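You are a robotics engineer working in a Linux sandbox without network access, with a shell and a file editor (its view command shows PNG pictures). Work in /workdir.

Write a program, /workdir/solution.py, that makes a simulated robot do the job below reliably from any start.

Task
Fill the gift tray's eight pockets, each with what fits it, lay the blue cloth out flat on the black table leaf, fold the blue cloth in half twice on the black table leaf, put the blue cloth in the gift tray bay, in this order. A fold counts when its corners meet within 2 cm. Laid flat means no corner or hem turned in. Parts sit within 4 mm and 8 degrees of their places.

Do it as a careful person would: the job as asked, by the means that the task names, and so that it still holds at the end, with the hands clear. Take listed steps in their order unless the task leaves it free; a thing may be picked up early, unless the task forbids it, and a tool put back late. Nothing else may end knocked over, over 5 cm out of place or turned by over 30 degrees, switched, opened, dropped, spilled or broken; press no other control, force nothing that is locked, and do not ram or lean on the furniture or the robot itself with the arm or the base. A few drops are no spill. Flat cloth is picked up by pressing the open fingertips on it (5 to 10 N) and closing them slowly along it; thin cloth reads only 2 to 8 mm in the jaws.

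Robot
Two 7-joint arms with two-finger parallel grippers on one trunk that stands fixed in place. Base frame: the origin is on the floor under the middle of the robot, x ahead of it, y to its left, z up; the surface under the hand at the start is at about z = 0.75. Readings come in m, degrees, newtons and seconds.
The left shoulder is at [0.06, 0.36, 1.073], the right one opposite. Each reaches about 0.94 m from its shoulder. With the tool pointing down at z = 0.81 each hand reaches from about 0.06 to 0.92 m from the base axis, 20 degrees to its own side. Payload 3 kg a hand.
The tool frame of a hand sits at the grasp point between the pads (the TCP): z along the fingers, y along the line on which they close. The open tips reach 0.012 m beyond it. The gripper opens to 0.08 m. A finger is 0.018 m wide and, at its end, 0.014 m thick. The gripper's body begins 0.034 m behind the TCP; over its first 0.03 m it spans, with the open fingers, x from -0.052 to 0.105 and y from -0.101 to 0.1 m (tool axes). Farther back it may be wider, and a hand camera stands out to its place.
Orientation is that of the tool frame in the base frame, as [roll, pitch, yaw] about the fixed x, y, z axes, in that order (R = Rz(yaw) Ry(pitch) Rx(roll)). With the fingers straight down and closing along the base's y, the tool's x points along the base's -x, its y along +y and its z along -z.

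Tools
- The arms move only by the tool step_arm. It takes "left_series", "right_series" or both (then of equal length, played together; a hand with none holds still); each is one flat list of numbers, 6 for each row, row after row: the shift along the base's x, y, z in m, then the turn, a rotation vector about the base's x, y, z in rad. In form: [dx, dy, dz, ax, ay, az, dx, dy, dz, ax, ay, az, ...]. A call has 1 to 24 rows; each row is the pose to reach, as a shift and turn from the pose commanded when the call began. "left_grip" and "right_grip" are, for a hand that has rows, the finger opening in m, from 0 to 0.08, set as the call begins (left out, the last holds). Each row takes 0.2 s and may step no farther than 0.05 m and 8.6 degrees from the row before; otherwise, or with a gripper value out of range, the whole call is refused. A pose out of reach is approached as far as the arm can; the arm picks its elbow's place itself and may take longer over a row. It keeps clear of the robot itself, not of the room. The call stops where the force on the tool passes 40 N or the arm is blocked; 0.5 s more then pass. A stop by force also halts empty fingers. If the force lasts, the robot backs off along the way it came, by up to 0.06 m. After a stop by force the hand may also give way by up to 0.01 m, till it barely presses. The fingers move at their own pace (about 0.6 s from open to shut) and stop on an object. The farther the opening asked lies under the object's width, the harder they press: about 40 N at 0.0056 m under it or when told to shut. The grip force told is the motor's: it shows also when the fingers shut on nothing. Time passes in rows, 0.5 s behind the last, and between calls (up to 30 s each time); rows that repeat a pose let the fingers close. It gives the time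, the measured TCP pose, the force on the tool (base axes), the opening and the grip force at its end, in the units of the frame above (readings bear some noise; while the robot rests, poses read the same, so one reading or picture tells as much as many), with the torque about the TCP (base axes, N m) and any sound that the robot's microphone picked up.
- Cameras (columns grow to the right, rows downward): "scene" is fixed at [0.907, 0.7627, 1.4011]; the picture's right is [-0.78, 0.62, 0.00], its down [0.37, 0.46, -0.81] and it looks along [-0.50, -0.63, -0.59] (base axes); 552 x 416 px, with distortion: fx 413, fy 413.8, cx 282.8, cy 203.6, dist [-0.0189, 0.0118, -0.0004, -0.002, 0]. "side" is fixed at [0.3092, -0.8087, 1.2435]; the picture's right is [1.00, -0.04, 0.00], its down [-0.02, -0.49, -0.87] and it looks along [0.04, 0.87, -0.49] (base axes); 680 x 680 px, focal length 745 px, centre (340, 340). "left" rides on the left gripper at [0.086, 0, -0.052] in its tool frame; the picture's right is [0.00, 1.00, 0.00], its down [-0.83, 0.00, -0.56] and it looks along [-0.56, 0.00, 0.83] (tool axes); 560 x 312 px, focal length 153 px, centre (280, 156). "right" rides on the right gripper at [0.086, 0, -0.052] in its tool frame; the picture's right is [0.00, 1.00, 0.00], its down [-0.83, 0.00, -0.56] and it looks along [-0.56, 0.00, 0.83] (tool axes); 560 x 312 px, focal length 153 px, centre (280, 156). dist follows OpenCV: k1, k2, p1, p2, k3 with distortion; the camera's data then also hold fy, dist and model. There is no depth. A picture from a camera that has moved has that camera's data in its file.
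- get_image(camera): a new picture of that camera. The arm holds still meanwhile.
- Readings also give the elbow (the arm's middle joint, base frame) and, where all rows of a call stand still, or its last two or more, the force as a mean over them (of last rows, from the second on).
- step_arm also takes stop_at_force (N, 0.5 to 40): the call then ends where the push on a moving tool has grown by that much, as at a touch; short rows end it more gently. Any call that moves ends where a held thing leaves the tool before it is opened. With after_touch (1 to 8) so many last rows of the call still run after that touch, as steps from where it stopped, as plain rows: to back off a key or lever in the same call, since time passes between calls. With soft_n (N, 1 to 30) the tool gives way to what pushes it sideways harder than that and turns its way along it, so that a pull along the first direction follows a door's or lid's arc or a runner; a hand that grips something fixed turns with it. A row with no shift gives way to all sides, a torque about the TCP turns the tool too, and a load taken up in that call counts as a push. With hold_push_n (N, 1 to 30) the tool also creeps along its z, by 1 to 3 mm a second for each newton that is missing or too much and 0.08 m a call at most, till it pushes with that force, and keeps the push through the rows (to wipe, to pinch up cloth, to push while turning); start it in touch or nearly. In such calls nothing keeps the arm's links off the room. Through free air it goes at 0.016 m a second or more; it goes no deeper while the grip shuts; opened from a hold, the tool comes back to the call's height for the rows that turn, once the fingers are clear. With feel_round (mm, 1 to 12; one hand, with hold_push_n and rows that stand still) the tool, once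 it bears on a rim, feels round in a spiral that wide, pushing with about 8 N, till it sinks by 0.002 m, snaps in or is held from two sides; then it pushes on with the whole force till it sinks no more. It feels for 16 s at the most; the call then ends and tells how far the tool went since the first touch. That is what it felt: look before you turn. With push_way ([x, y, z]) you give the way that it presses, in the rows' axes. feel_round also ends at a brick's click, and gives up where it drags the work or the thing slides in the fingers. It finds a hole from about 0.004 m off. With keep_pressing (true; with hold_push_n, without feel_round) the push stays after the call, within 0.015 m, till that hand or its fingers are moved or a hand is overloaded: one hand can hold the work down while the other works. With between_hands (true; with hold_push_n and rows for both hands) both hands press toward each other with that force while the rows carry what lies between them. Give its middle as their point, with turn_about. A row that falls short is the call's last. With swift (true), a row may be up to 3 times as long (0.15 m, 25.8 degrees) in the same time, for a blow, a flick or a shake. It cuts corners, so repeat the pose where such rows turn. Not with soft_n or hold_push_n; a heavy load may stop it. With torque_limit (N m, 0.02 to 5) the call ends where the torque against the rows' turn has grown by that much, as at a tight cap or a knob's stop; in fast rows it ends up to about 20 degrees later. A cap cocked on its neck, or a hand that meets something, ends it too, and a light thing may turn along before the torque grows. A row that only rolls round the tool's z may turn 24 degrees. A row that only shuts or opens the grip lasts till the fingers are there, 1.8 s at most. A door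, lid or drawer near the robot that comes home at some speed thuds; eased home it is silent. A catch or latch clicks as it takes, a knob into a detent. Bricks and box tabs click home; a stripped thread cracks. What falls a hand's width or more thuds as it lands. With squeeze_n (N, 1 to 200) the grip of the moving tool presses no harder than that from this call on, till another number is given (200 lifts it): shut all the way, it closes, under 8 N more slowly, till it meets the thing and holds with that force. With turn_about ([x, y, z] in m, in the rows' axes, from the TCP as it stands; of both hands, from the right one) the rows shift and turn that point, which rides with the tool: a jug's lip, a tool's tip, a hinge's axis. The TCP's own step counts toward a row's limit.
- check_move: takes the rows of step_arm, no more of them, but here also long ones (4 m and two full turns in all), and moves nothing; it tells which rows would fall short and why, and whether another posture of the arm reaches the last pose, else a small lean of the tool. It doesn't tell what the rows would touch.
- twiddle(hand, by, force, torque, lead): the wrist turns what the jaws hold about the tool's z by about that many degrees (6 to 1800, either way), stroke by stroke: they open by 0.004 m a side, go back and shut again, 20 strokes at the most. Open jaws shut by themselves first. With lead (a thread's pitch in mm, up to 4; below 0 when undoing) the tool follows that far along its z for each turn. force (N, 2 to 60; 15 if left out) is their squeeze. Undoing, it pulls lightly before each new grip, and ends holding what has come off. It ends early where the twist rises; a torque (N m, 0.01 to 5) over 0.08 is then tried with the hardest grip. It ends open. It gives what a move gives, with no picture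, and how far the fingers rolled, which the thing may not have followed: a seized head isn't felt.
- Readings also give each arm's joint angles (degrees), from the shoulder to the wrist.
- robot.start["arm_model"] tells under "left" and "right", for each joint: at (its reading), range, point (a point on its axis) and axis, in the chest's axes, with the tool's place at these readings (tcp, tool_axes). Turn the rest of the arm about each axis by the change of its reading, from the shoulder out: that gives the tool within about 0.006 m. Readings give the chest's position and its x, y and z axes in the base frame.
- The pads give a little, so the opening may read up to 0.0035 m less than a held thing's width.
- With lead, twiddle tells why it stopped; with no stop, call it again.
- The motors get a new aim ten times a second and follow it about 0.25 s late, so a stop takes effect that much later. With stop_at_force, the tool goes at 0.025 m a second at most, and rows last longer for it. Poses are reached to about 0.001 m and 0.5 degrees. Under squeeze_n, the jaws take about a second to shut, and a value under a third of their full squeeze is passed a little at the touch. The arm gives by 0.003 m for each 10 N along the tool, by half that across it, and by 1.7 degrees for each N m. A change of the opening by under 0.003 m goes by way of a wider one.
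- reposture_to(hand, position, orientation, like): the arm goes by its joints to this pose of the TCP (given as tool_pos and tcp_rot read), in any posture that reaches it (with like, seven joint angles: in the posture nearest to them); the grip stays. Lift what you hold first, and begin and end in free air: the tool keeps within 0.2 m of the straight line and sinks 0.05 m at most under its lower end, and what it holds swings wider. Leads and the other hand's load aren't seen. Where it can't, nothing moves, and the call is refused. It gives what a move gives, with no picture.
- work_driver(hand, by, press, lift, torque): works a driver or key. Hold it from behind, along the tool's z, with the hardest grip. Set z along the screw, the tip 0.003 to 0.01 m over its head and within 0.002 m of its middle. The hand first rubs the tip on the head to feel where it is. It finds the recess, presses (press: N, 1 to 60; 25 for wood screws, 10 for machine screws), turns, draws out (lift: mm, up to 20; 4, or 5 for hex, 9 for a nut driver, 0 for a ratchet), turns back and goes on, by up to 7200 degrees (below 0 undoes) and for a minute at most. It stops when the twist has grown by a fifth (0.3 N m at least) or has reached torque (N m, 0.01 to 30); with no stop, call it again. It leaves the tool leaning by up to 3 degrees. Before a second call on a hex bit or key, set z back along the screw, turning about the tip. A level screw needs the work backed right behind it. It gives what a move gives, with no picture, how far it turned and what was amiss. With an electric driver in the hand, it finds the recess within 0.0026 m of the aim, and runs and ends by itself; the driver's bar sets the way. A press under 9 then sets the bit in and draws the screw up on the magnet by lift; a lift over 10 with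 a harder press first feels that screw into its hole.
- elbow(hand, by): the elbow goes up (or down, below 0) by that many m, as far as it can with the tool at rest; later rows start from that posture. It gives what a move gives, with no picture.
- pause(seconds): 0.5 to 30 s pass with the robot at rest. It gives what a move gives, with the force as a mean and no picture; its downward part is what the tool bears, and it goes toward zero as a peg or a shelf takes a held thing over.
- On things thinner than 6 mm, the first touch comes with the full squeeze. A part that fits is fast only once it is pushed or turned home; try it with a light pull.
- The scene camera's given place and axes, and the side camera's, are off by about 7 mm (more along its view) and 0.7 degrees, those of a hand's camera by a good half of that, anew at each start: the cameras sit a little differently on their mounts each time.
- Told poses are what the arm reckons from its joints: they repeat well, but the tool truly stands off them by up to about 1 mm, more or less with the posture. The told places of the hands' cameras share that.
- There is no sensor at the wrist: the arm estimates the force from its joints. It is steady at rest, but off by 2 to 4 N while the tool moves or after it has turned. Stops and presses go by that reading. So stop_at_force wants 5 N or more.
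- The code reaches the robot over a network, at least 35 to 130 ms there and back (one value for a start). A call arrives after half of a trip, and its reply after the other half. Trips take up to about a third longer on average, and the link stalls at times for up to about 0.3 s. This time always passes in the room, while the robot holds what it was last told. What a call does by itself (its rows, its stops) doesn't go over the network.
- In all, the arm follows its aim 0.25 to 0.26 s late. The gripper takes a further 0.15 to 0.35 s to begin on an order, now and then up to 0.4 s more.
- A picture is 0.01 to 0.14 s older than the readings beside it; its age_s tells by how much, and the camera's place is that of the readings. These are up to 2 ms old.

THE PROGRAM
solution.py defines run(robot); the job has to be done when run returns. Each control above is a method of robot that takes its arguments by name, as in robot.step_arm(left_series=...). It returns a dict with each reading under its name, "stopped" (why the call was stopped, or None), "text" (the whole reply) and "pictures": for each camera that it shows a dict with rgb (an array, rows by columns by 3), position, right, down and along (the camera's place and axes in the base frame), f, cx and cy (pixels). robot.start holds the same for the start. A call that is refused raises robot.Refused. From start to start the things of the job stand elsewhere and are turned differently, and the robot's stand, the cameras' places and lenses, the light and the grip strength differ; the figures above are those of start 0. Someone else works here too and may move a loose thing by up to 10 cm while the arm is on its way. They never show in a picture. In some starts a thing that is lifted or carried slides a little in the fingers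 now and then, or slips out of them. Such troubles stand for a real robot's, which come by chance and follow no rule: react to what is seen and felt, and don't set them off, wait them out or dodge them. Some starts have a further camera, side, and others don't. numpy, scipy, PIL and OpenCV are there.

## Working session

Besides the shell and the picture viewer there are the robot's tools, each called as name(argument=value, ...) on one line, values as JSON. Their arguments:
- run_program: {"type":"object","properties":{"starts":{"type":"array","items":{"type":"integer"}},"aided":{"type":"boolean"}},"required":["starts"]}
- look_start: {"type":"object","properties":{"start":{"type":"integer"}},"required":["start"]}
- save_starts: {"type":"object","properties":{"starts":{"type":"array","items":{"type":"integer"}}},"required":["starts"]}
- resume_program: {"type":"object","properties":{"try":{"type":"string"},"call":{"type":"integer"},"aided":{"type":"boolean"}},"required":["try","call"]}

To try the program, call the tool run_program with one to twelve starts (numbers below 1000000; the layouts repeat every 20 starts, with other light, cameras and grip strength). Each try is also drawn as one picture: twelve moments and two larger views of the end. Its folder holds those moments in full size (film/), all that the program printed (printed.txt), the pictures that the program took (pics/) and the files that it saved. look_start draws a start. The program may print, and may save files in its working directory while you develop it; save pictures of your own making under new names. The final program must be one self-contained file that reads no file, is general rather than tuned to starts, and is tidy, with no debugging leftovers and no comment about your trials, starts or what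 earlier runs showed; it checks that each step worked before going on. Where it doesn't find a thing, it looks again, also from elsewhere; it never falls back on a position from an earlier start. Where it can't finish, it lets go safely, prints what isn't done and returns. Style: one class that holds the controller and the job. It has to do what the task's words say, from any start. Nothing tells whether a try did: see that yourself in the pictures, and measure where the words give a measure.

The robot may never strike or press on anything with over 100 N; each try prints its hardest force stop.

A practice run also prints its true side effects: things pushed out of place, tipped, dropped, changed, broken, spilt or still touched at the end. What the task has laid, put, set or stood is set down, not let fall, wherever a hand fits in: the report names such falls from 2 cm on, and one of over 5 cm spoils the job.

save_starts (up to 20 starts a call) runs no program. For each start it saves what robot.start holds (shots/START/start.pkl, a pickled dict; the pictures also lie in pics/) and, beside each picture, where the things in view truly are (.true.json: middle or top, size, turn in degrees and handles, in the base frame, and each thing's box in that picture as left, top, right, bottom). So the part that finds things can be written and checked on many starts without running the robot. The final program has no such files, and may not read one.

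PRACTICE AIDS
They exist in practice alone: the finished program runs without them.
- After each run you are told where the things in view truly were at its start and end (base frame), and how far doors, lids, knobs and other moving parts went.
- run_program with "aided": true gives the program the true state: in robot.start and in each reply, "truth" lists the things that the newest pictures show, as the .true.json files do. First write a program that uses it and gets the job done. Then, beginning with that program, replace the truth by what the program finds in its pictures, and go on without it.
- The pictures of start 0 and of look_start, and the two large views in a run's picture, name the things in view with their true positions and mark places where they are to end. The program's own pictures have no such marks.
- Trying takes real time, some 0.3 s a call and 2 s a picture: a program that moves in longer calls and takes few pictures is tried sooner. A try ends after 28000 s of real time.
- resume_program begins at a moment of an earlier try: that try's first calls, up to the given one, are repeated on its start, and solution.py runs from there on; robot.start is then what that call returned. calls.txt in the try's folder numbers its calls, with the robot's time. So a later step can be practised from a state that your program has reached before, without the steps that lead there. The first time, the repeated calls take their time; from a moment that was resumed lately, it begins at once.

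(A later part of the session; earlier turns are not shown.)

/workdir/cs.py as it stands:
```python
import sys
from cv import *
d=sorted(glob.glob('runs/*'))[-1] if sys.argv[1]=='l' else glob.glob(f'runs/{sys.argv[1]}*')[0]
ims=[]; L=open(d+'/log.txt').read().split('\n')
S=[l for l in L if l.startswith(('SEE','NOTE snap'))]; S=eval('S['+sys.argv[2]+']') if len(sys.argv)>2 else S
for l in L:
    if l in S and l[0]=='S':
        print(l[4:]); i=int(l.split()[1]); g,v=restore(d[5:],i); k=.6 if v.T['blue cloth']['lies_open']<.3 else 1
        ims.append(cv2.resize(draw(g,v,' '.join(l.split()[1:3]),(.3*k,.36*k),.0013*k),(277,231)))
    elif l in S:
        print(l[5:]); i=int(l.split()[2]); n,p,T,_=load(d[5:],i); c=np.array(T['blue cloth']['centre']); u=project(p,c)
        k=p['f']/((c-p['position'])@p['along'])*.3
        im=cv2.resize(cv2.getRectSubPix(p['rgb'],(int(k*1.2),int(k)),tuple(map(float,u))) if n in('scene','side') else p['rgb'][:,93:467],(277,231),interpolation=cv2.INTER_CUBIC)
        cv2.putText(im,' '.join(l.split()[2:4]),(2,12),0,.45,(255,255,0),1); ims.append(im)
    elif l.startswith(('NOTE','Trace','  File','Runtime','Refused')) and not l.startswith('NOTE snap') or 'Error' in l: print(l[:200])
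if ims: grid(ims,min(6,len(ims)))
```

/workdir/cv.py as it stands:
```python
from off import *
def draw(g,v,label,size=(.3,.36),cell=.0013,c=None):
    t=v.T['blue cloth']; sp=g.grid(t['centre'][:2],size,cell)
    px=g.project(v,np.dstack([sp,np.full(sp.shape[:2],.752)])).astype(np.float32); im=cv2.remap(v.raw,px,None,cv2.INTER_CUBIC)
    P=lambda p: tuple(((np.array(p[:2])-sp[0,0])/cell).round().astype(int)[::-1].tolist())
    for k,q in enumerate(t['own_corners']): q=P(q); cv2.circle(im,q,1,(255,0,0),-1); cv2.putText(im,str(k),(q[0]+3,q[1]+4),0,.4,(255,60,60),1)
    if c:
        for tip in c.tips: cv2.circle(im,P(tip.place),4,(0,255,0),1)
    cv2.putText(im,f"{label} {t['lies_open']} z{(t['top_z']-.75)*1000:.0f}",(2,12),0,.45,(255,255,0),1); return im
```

View /workdir/tmp/a.png

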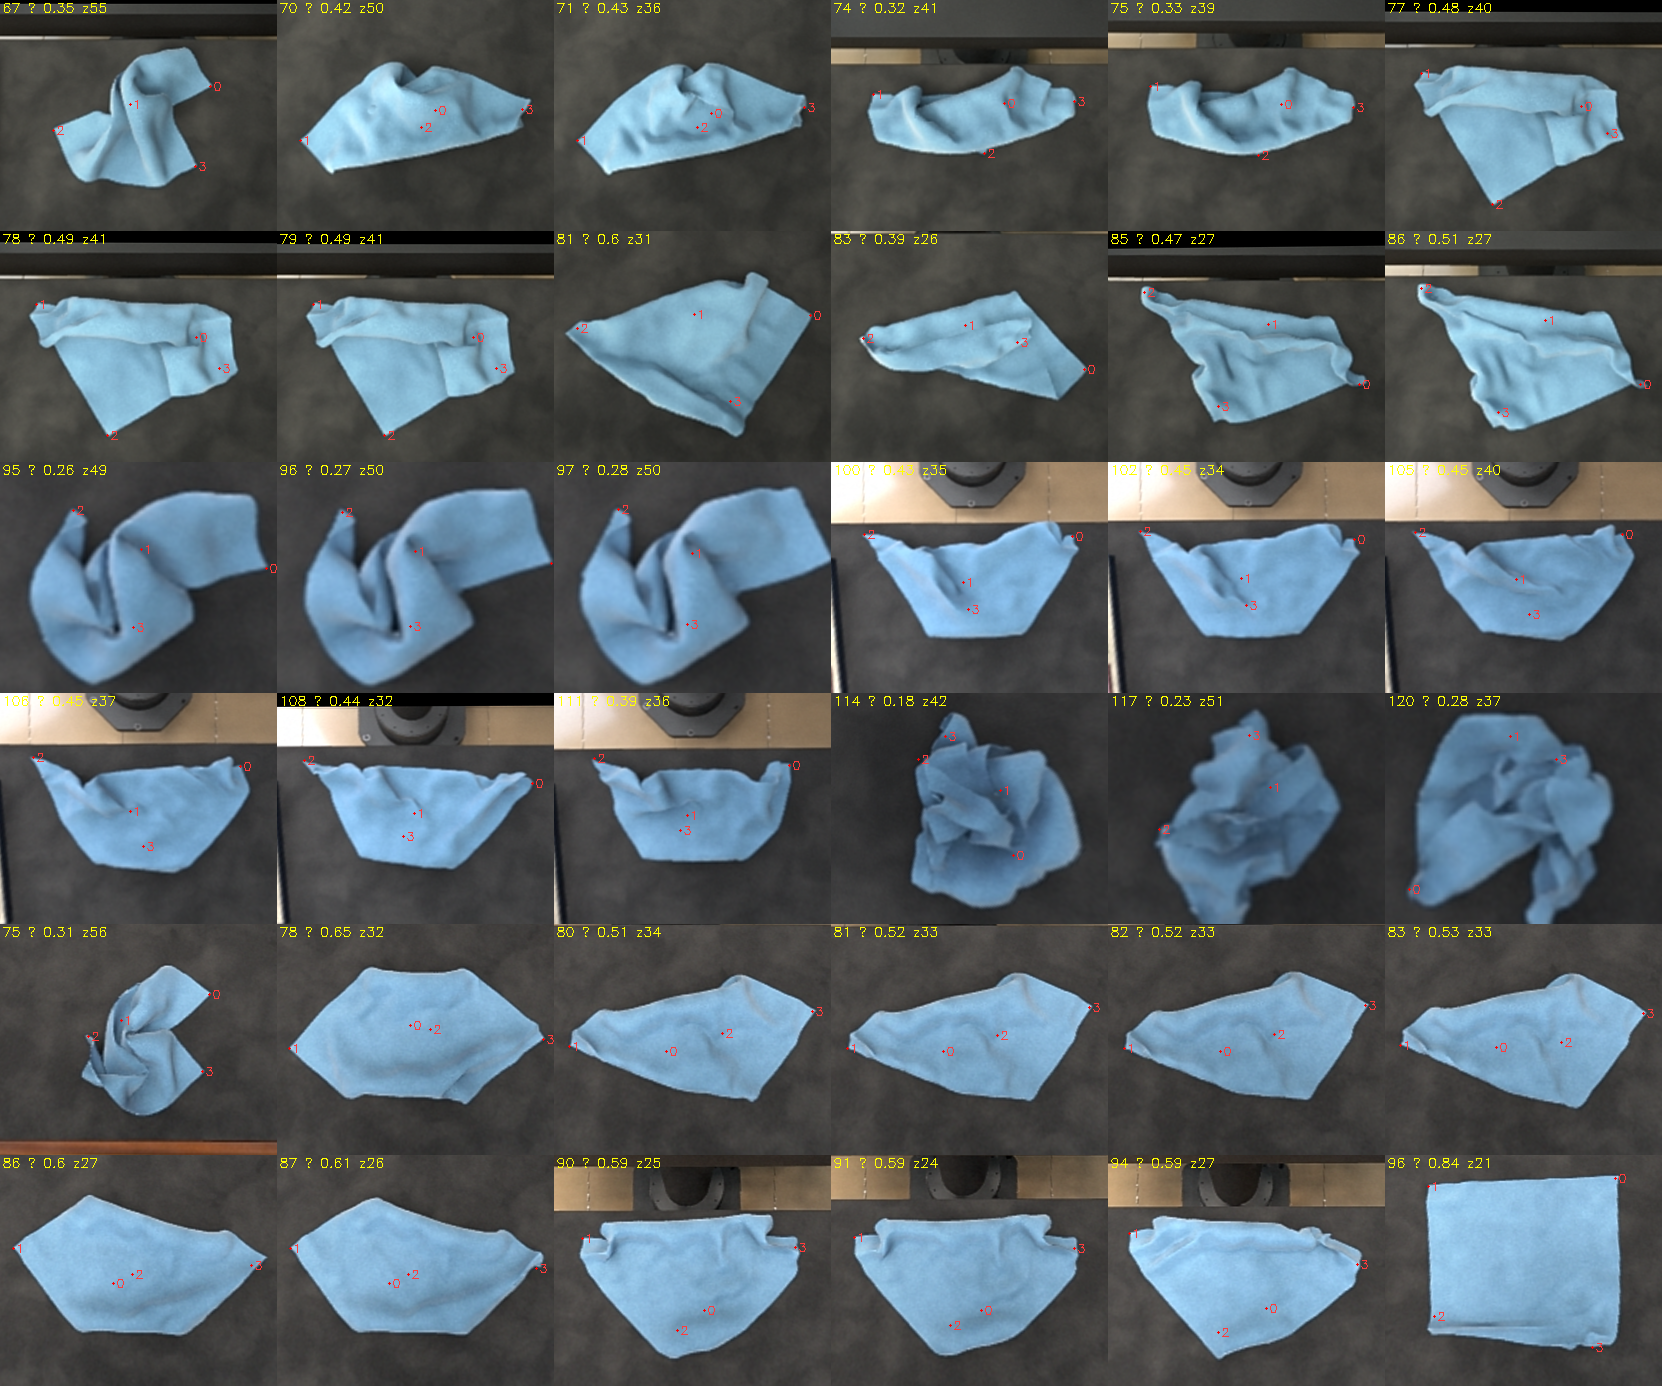

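```bash
cd /workdir && python3 cs.py 041_start30 | cut -c1-110; cp tmp/a.png tmp/a1.png; python3 cs.py 041_start59 | cut -c1-110; cp tmp/a.png tmp/a2.png;  python3 -c "
import cv2,numpy as np
cv2.imwrite('tmp/a.png',np.vstack([cv2.imread(f'tmp/a{i}.png') for i in (1,2)]))"
```

```text
NOTE packed 8 353
81 ? @355 0.28 0.3 [153,186] 0.65 z51 [112,69,134,116] 2:0.4 0:1.6 -:3.7
NOTE hem 0 2 -1
NOTE no find_tip @364 [0.0022, 0.0799] 
NOTE no take_hem @364 [0.0022, 0.0799] 
84 ? @379 0.45 0.44 [153,299] 0.59 z30 [216,95,161,174] 1:2.0 2:0.0 -:1.4 -:2.2 0:1.0 3:0.0
NOTE hem 3 2 -1
87 ? @408 0.37 0.37 [153,307] 0.49 z36 [179,173,236,146] 2:1.3 -:3.0 -:3.9 0:0.0 -:0.1
NOTE hem - 2 -1
NOTE no find_tip @417 [0.0021, 0.0798] 
NOTE no take_hem @417 [0.0021, 0.0798] 
90 ? @432 0.44 0.45 [122,295] 0.78 z29 [216,84,209,63] 1:0.6 -:0.0 -:1.9
NOTE hem - 1 -1
92 ? @459 0.48 0.48 [199,240] 0.63 z38 [218,200,229,60] 1:2.1 2:1.5 -:0.8 3:4.3
NOTE hem - 2 1
94 ? @486 0.8 0.8 [236,252] 0.84 z21 [244,230,237,137] 1:0.9 2:1.9 -:2.4 0:0.0
NOTE hem 0 1 -1
NOTE no pinch @504 [0.002, 0.034] 
NOTE no take_hem @504 [0.002, 0.034] 
97 ? @519 0.4 0.4 [123,310] 0.65 z22 [196,114,193,139] -:0.0 -:4.9 2:1.7 -:0.6
NOTE hem - - -1
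98 ? @528 0.41 0.4 [125,307] 0.65 z21 [197,115,194,141] 2:1.6 -:0.5 -:0.0
NOTE hem - - -1
100 ? @555 0.62 0.62 [197,250] 0.79 z26 [170,106,243,191] -:2.4 2:1.6 3:1.2 -:0.2
NOTE hem 3 2 1
102 ? @582 0.87 0.86 [217,255] 0.97 z12 [236,189,240,188] 1:1.1 -:0.0 -:0.3 0:3.6
NOTE hem - - 1
104 ? @609 0.76 0.77 [200,256] 0.94 z19 [238,134,236,184] 1:0.9 -:0.0 -:0.0 0:1.9
NOTE hem - - 1
106 ? @637 0.73 0.73 [199,253] 0.91 z26 [237,98,238,179] 1:1.4 -:0.0 -:0.1 0:2.5
NOTE hem - - 1
NOTE packed 8 278
74 ? @282 0.39 0.39 [157,231] 0.67 z46 [104,132,208,94] -:4.8 2:0.0 3:0.6 0:0.0 -:2.5
NOTE hem 3 2 1
76 ? @309 0.89 0.89 [239,252] 0.92 z20 [242,190,240,237] 1:0.1 -:0.7 3:3.4 0:0.0
NOTE hem 0 1 -1
NOTE no pinch @319 [0.034, 0.0796] 
NOTE no take_hem @319 [0.034, 0.0796] 
77 ? @322 0.9 0.91 [244,250] 0.93 z18 [244,195,241,241] 1:0.3 -:0.0 3:1.9 0:0.3
NOTE hem 3 - 1
79 ? @349 0.83 0.83 [225,251] 0.92 z16 [244,144,243,197] 1:0.3 -:0.0 -:0.1 0:0.0
NOTE hem 0 1 -1
81 ? @376 0.86 0.85 [216,255] 0.97 z13 [232,197,246,189] -:0.0 2:1.0 3:0.4 -:0.5
NOTE hem 3 2 1
NOTE no pinch @386 [0.034, 0.08] 
NOTE no take_hem @386 [0.034, 0.08] 
82 ? @389 0.86 0.86 [219,253] 0.97 z12 [233,200,246,188] -:0.0 2:0.9 3:1.1 -:0.6
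NOTE hem - - -1
84 ? @416 0.68 0.68 [175,257] 0.94 z18 [234,95,246,103] -:0.0 -:1.2 -:0.4 -:0.0
NOTE hem - - 1
86 ? @444 0.79 0.77 [194,256] 0.98 z9 [237,130,247,144] -:0.6 -:0.2 0:0.4
NOTE hem - - 1
88 ? @471 0.7 0.7 [177,254] 0.98 z11 [237,91,247,99] -:0.0 -:0.0 0:0.2
NOTE hem - - 1
90 ? @498 0.65 0.64 [171,254] 0.92 z16 [236,44,239,99] -:0.3 -:0.7 0:0.6
NOTE hem - - 1
92 ? @525 0.56 0.56 [161,265] 0.83 z20 [237,28,242,105] -:0.1 -:3.2 0:0.4
NOTE hem - - 1
94 ? @553 0.51 0.52 [153,283] 0.76 z19 [234,73,241,104] -:0.7 -:2.8 3:0.0 0:0.5 2:0.0
NOTE hem 0 2 -1
```

View /workdir/tmp/a.png

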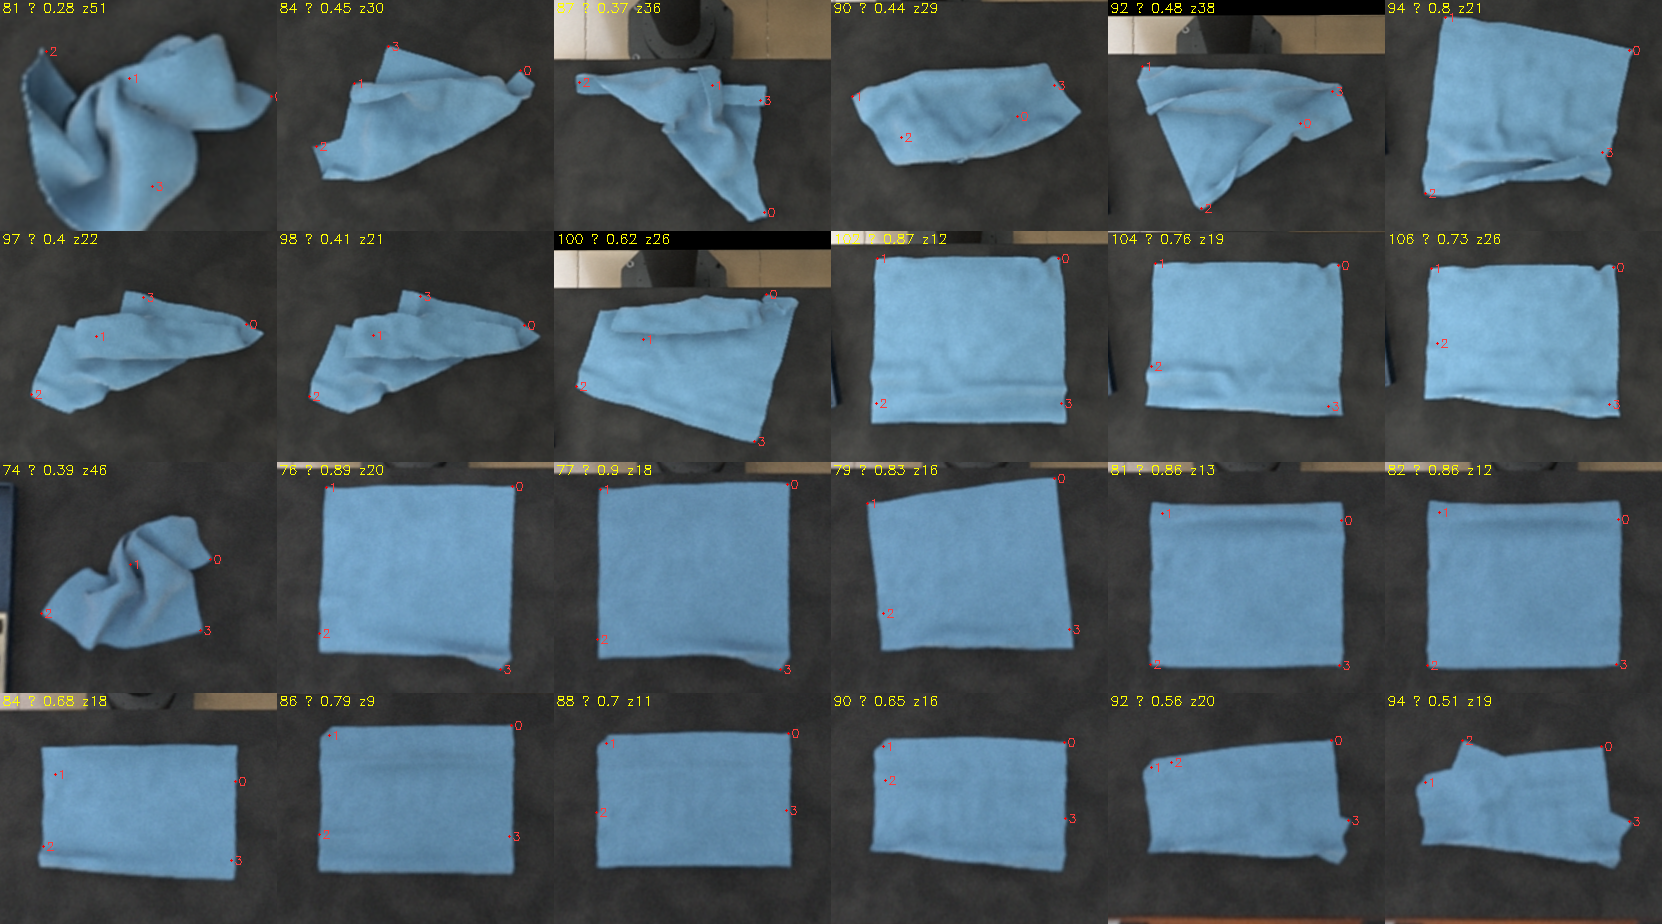

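```bash
cd /workdir && for x in 37:260 37:356 41:454 46:328 59:319 20:434 30:504; do s=${x%:*}; c=${x#*:}; echo == $x; grep -B5 "press.*False @$((c-1))\|press.*False @$c" runs/041_start$s*/log.txt | tail -4 | cut -c1-260; done; grep -h "STOP" runs/041_start37*/log.txt | grep -v "changed by as much" | cut -c1-300
```

```text
== 37:260
== 37:356
== 41:454
== 46:328
== 59:319
== 20:434
  bring_near (cloth, ({index=794, place=[0.2732, 0.2155], angle=85.23, inward=-47.71, doubt=0}, {index=103, place=[0.278, -0.0299], angle=93.69, inward=43.02, doubt=0.1689})) -> False @431
      . 432 676.8 r [0.3795, -0.5799, 1.0296] F[-2.0, -3.4, -1.5] g0.08   
      . 433 680.0 l [0.3259, 0.2708, 0.8824] F[-1.8, 0.4, -0.4] g0.0339 {'left_grip': 0.034}  
     press ({left:[0.2956, 0.2015, 0.764, -92.7065, 0.0]}, 0.034, 7) -> False @433
== 30:504
      . 237 376.0 r [0.26, -0.4179, 0.7849] F[0.0, 1.5, -1.9] g0.0349 {'right_grip': 0.032} STOP stopped in row 1 (right hand): the force on the tool passed its limit at 40 N (the readings are from after the stop); the commanded pose is now the measured one {'stops so far': '1, the hardest at 40 N',
      . 287 480.1 l [0.352, 0.2237, 0.7646] F[-0.9, 0.4, 0.5] g0.0322 {'hold_push_n': 7, 'squeeze_n': 7.5, 'left_grip': 0.0} STOP stopped in row 1 (left hand): the force on the tool passed its limit at 40 N (the readings are from after the stop); the commanded pose is now the measured one {'stops so
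      . 363 650.6 l [0.3072, 0.1195, 0.764] F[0.3, -1.6, 3.0] g0.034 {'hold_push_n': 7} STOP stopped in row 4 (left hand): the force on the tool passed its limit at 40 N (the readings are from after the stop); the commanded pose is now the measured one {'stops so far': '3, the hardest at 40 N', 'sto
      . 372 675.8 l [0.3073, 0.1197, 0.7642] F[1.4, -0.4, 1.3] g0.0022 {'hold_push_n': 7, 'squeeze_n': 7.5, 'left_grip': 0.0} STOP stopped in row 2 (left hand): the force on the tool passed its limit at 40 N (the readings are from after the stop); the commanded pose is now the measured one {'stops s
      . 388 712.7 l [0.2531, 0.1101, 0.7944] F[2.5, -1.6, 0.6] g0.002 r [0.2518, -0.1102, 0.7972] F[-0.1, 3.6, 1.4] g0.0018  STOP stopped in row 5 (left hand): the arm was blocked (arm near the other arm); the commanded pose is now the measured one {'stops so far': '5, the hardest at 40 N', 'stopped
      . 421 794.2 l [0.2597, 0.1039, 0.7934] F[0.3, 1.2, 1.9] g0.0023 r [0.259, -0.1043, 0.7974] F[1.0, -1.8, -0.3] g0.0023  STOP stopped in row 5 (left hand): the arm was blocked (arm near the other arm); the commanded pose is now the measured one {'stops so far': '6, the hardest at 40 N', 'stopped
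```

```bash
cd /workdir && for x in 37:260 37:356 41:454 46:328 59:319 30:504; do s=${x%:*}; c=${x#*:}; echo == $x; grep -B4 "press.*False @$((c-1))" runs/041_start$s*/log.txt | head -0;  grep -B8 "NOTE no pinch @$c" runs/041_start$s*/log.txt | head -7 | cut -c5-200; done; grep -B8 -A3 " \. 237 " runs/041_start37*/log.txt | cut -c1-220
```

```text
== 37:260
  . 255 417.0 r [0.3366, -0.0901, 0.7646] F[0.9, -1.6, 2.0] g0.0 {'hold_push_n': 7, 'squeeze_n': 7.5, 'right_grip': 0.0}  {'stops so far': '1, the hardest at 40 N'}
  . 256 418.0 r [0.3364, -0.0901, 0.7638] F[1.3, -1.4, 2.4] g0.0 {'hold_push_n': 4, 'squeeze_n': 30, 'right_grip': 0.0}  {'stops so far': '1, the hardest at 40 N'}
  . 257 419.2 r [0.3365, -0.0901, 0.7636] F[1.0, -2.3, 4.4] g0.0 {'hold_push_n': 5}  {'stops so far': '1, the hardest at 40 N'}
  . 258 420.9 r [0.3367, -0.0901, 0.7635] F[1.3, -2.5, 5.0] g0.0337 {'hold_push_n': 5, 'right_grip': 0.034}  {'stops so far': '1, the hardest at 40 N'}
  . 259 422.5 r [0.3366, -0.0901, 0.8485] F[2.0, -0.1, -0.6] g0.034   {'stops so far': '1, the hardest at 40 N'}
 smooth_out ({right:[0.3363, -0.0898, 0.764, 38.5217, 0.0]}, 0.034) -> True @259
  . 260 423.3 r [0.3362, -0.0898, 0.8488] F[1.6, -0.2, -0.2] g0.034   {'stops so far': '1, the hardest at 40 N'}
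== 37:356
  . 351 624.5 l [0.3028, 0.1221, 0.7641] F[-0.2, -0.7, 1.7] g0.0 {'hold_push_n': 7, 'squeeze_n': 7.5, 'left_grip': 0.0}  {'stops so far': '2, the hardest at 40 N'}
  . 352 625.6 l [0.3028, 0.1223, 0.7638] F[-1.6, 0.7, 8.0] g0.0 {'hold_push_n': 4, 'squeeze_n': 30, 'left_grip': 0.0}  {'stops so far': '2, the hardest at 40 N'}
  . 353 626.8 l [0.3026, 0.1224, 0.764] F[-1.2, 0.0, 2.6] g0.0 {'hold_push_n': 5}  {'stops so far': '2, the hardest at 40 N'}
  . 354 628.5 l [0.3023, 0.1224, 0.7639] F[-1.4, 1.1, 5.7] g0.0338 {'hold_push_n': 5, 'left_grip': 0.034}  {'stops so far': '2, the hardest at 40 N'}
  . 355 630.1 l [0.3018, 0.123, 0.8486] F[-0.7, 1.3, -1.0] g0.034   {'stops so far': '2, the hardest at 40 N'}
 smooth_out ({left:[0.3023, 0.1225, 0.764, -68.3509, 0.0]}, 0.034) -> True @355
  . 356 630.9 l [0.302, 0.123, 0.8485] F[-0.4, 1.7, -0.9] g0.034   {'stops so far': '2, the hardest at 40 N'}
== 41:454
  . 449 719.2 l [0.5469, 0.0797, 0.7634] F[0.2, 1.5, 6.5] g0.0 {'hold_push_n': 7, 'squeeze_n': 7.5, 'left_grip': 0.0}  
  . 450 720.1 l [0.547, 0.0798, 0.7635] F[-1.2, 1.9, 5.8] g0.0 {'hold_push_n': 4, 'squeeze_n': 30, 'left_grip': 0.0}  
  . 451 721.3 l [0.5464, 0.0801, 0.7636] F[-0.9, 1.7, 3.5] g0.0 {'hold_push_n': 5}  
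  . 452 722.7 l [0.5467, 0.0802, 0.7634] F[-1.7, 3.0, 5.8] g0.0338 {'hold_push_n': 5, 'left_grip': 0.034}  
  . 453 724.2 l [0.5464, 0.0807, 0.8482] F[0.3, -0.8, -0.4] g0.034   
 smooth_out ({left:[0.5468, 0.0801, 0.764, -165.4398, 0.0]}, 0.034) -> True @453
  . 454 725.0 l [0.5464, 0.0807, 0.8479] F[-0.3, -0.2, 0.1] g0.034   
== 46:328
  . 323 538.4 l [0.4533, 0.1076, 0.7643] F[1.8, -0.5, 7.1] g0.0 {'hold_push_n': 7, 'squeeze_n': 7.5, 'left_grip': 0.0}  
  . 324 539.4 l [0.4533, 0.1077, 0.7643] F[1.7, -0.5, 4.4] g0.0 {'hold_push_n': 4, 'squeeze_n': 30, 'left_grip': 0.0}  
  . 325 540.5 l [0.4533, 0.1076, 0.7643] F[0.9, 0.0, 7.0] g0.0 {'hold_push_n': 5}  
  . 326 541.9 l [0.4524, 0.1081, 0.7645] F[0.3, 0.6, 5.6] g0.0337 {'hold_push_n': 5, 'left_grip': 0.034}  
  . 327 543.4 l [0.4525, 0.108, 0.8476] F[-0.1, -0.2, -0.1] g0.034   
 smooth_out ({left:[0.4519, 0.1081, 0.764, -108.4799, 0.0]}, 0.034) -> True @327
  . 328 544.1 l [0.4526, 0.1078, 0.8476] F[0.4, 0.1, -0.4] g0.034   
== 59:319
  . 314 504.5 l [0.4499, 0.1154, 0.7632] F[1.8, 0.6, 5.8] g0.0 {'hold_push_n': 7, 'squeeze_n': 7.5, 'left_grip': 0.0}  
  . 315 505.5 l [0.45, 0.1154, 0.7633] F[-0.2, 0.3, 4.8] g0.0 {'hold_push_n': 4, 'squeeze_n': 30, 'left_grip': 0.0}  
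  . 316 506.7 l [0.45, 0.1155, 0.7633] F[0.4, -0.2, 4.4] g0.0 {'hold_push_n': 5}  
  . 317 508.1 l [0.4499, 0.1156, 0.7633] F[1.2, 0.4, 5.4] g0.0338 {'hold_push_n': 5, 'left_grip': 0.034}  
  . 318 509.7 l [0.4492, 0.1162, 0.8481] F[1.4, -0.6, -1.0] g0.034   
 smooth_out ({left:[0.449, 0.1157, 0.764, -90.2674, 0.0]}, 0.034) -> True @318
  . 319 510.5 l [0.4492, 0.1158, 0.8482] F[1.5, 0.5, -1.0] g0.034   
== 30:504
  . 499 846.8 r [0.3502, -0.0444, 0.7631] F[-0.1, -0.6, 9.5] g0.0 {'hold_push_n': 7, 'squeeze_n': 7.5, 'right_grip': 0.0}  {'stops so far': '1, the hardest at 40 N'}
  . 500 847.8 r [0.3501, -0.0444, 0.7632] F[-0.1, 0.6, 5.9] g0.0 {'hold_push_n': 4, 'squeeze_n': 30, 'right_grip': 0.0}  {'stops so far': '1, the hardest at 40 N'}
  . 501 848.9 r [0.35, -0.0446, 0.7632] F[-1.1, -0.3, 4.1] g0.0 {'hold_push_n': 5}  {'stops so far': '1, the hardest at 40 N'}
  . 502 850.3 r [0.3498, -0.0448, 0.7632] F[0.0, -0.2, 3.9] g0.0337 {'hold_push_n': 5, 'right_grip': 0.034}  {'stops so far': '1, the hardest at 40 N'}
  . 503 851.9 r [0.3494, -0.0451, 0.8486] F[-1.3, 1.0, 0.7] g0.034   {'stops so far': '1, the hardest at 40 N'}
 smooth_out ({right:[0.3494, -0.045, 0.764, 82.9692, 0.0]}, 0.034) -> True @503
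  . 504 852.7 r [0.3494, -0.045, 0.8484] F[-1.6, 0.6, 0.6] g0.034   {'stops so far': '1, the hardest at 40 N'}
    sight (cleaner bottle, {hand=right, turn=0, lean=24, width=0.026, cost=4.503, seat=0, pose=[0.3243, 0.1291, 0.75, -1.8361, 0.0], tool=[0.3242, 0.1291, 0.7812, -1.8361, 24.0], sight=-0.0002046}, v65) -> 0.000778 @234
   holds (cleaner bottle, {hand=right, turn=0, lean=24, width=0.026, cost=4.503, seat=0, pose=[0.3243, 0.1291, 0.75, -1.8361, 0.0], tool=[0.3242, 0.1291, 0.7812, -1.8361, 24.0], sight=-0.0002046}, v65) -> True @234
   fit_tray ((v65), [0.3149, -0.3455, 0.75, -2.6647, 0.0], (arr(128, 3), arr(8, 3))) -> ([0.315, -0.3455, 0.75, -2.6029, 0.0], 0.9722) @234
      . 235 373.0 r [0.2603, -0.4183, 0.797] F[-0.1, -1.7, -0.6] g0.025   
    lower (right, [0.2605, -0.4181, 0.797, -2.6029, 24.0]) -> True @235
      . 236 375.0 r [0.2603, -0.4182, 0.7848] F[1.0, 0.8, -0.8] g0.025 {'stop_at_force': 6}  
    lower (right, [0.2605, -0.4181, 0.7846, -2.6029, 24.0]) -> True @236
   sink (cleaner bottle, [0.2605, -0.4181, 0.7846, -2.6029, 24.0]) -> True @236
      . 237 376.0 r [0.26, -0.4179, 0.7849] F[0.0, 1.5, -1.9] g0.0349 {'right_grip': 0.032} STOP stopped in row 1 (right hand): the force on the tool passed its limit at 40 N (the readings are from after the stop); the c
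      . 238 377.2 r [0.2606, -0.4182, 0.8247] F[-1.0, 1.4, -0.5] g0.0349   {'stops so far': '1, the hardest at 40 N'}
  insert (cleaner bottle, {hand=right, turn=0, lean=24, width=0.026, cost=4.503, seat=0, pose=[0.3243, 0.1291, 0.75, -1.8361, 0.0], tool=[0.3242, 0.1291, 0.7812, -1.8361, 24.0], sight=-0.0002046}) -> True @238
      . 239 379.3 r [0.3748, -0.4255, 0.8373] F[-0.5, 1.0, 0.4] g0.0349   {'stops so far': '1, the hardest at 40 N'}
```

```bash
cd /workdir && cat ed.py && sed -n 1,30p exp.py | cut -c1-240 && cp -r src tmp/src_041
```

```text
import glob
def rep(a,b,n=1):
    hits=[f for f in glob.glob('/workdir/src/*.py') if a in open(f).read()]
    assert len(hits)==1,(a,hits); s=open(hits[0]).read(); assert s.count(a)==n,(a,s.count(a)); open(hits[0],'w').write(s.replace(a,b))
def method(name,text):
    import re
    for f in glob.glob('/workdir/src/*.py'):
        s=open(f).read(); m=re.search(r'^(    @staticmethod\n)?    def '+name+r'\(.*?(?=^    (?:def |@|# -)|^def |\Z)',s,re.S|re.M)
        if m:
            open(f,'w').write(s[:m.start()]+(text.strip('\n')+'\n\n' if text else '')+s[m.end():]); return
    raise KeyError(name)
from devlog import *
U=lambda v: v/np.linalg.norm(v)
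def edge_poses(g,a,b,m,along=.013,inset=.023):
    e=U(b-a); n=np.array([-e[1],e[0]]); n*=np.sign(n@(m-a))
    return {'right':g.hand_pose('right',np.r_[a+e*along+n*inset,TOUCH],g.bearing(e)),'left':g.hand_pose('left',np.r_[b-e*along+n*inset,TOUCH],g.bearing(-e))}
def tip_pose(g,h,tip,other,along=.013,inset=.023):
    yaw=min((tip.inward+45,tip.inward-45),key=lambda y:abs(g.wrap(y-g.bearing(other-tip.place))))
    return g.hand_pose(h,np.r_[tip.place+along*g.heading(yaw)+inset*g.heading(2*tip.inward-yaw),TOUCH],yaw)
def pair(x,y,z,w): return {'right':np.r_[x,y-w/2,z,90,0],'left':np.r_[x,y+w/2,z,-90,0]}
def both(g,*ps,**k): return g.move({h:[p[h] for p in ps] for h in ps[0]},**k)
def unpinch(g,hs,op=.036,f=5):
    g.shift(hs,(0,0,0),rest=2,hold_push_n=f); g.shift(hs,(0,0,0),rest=1,hold_push_n=f,grip=op); g.level(hs,TRAVEL,step=.02)
def lay(g,spot,w=.212,un=True):
    x0=g.leaf[0]-.17; x1=spot[0]+.097-.017; y=spot[1]
    g.level(HANDS,.86,step=.03); both(g,pair(x0,y,1.02,w),step=.03,rest=3); g.robot.get_image(camera='scene')
    both(g,pair(x0,y,.985,w),pair(x1-.03,y,.785,w),pair(x1,y,.778,w),pair(x1,y,.767,w),step=.025)
    unpinch(g,HANDS) if un else g.let_go(HANDS)
    g.cloth_at=spot
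def stretch(g,a,b,L,inset=.03,f=5):
    if a[1]>b[1]: a,b=b,a
    e=U(b-a); d=(L-np.linalg.norm(b-a))/2
    P={'right':g.hand_pose('right',np.r_[a+e*inset,TOUCH],70),'left':g.hand_pose('left',np.r_[b-e*inset,TOUCH],-70)}
    ok=g.press(P,.004,f)
    ok2=g.move({h:[g.pose[h]+np.r_[e*d*SIDE[h],0,0,0]] for h in HANDS},step=.003,hold_push_n=f); g.level(HANDS,TRAVEL,step=.02); log('NOTE stretch',round(d*2e3),ok,ok2)
def far(c): q=c.Q[np.argsort(c.Q[:,0])[2:]]; return q[np.argsort(q[:,1])]
def near_tip(c,q): return min(c.tips,key=lambda t:np.linalg.norm(t.place-q))
def snap(g,label,cam='scene'):
    g.robot.get_image(camera=cam); t=g.robot.T['blue cloth']; q=np.array(t['own_corners'])
    log('NOTE snap',g.robot.n-1,label,f'@{g.robot.calls}','gaps',[round(g.gap(h)*1e3,1) for h in HANDS],'corners',((q-[0,0,.75])*1e3).round().astype(int).tolist())
def fold1(g,c,op=.036,inset=.02,way=1,un=False):
```

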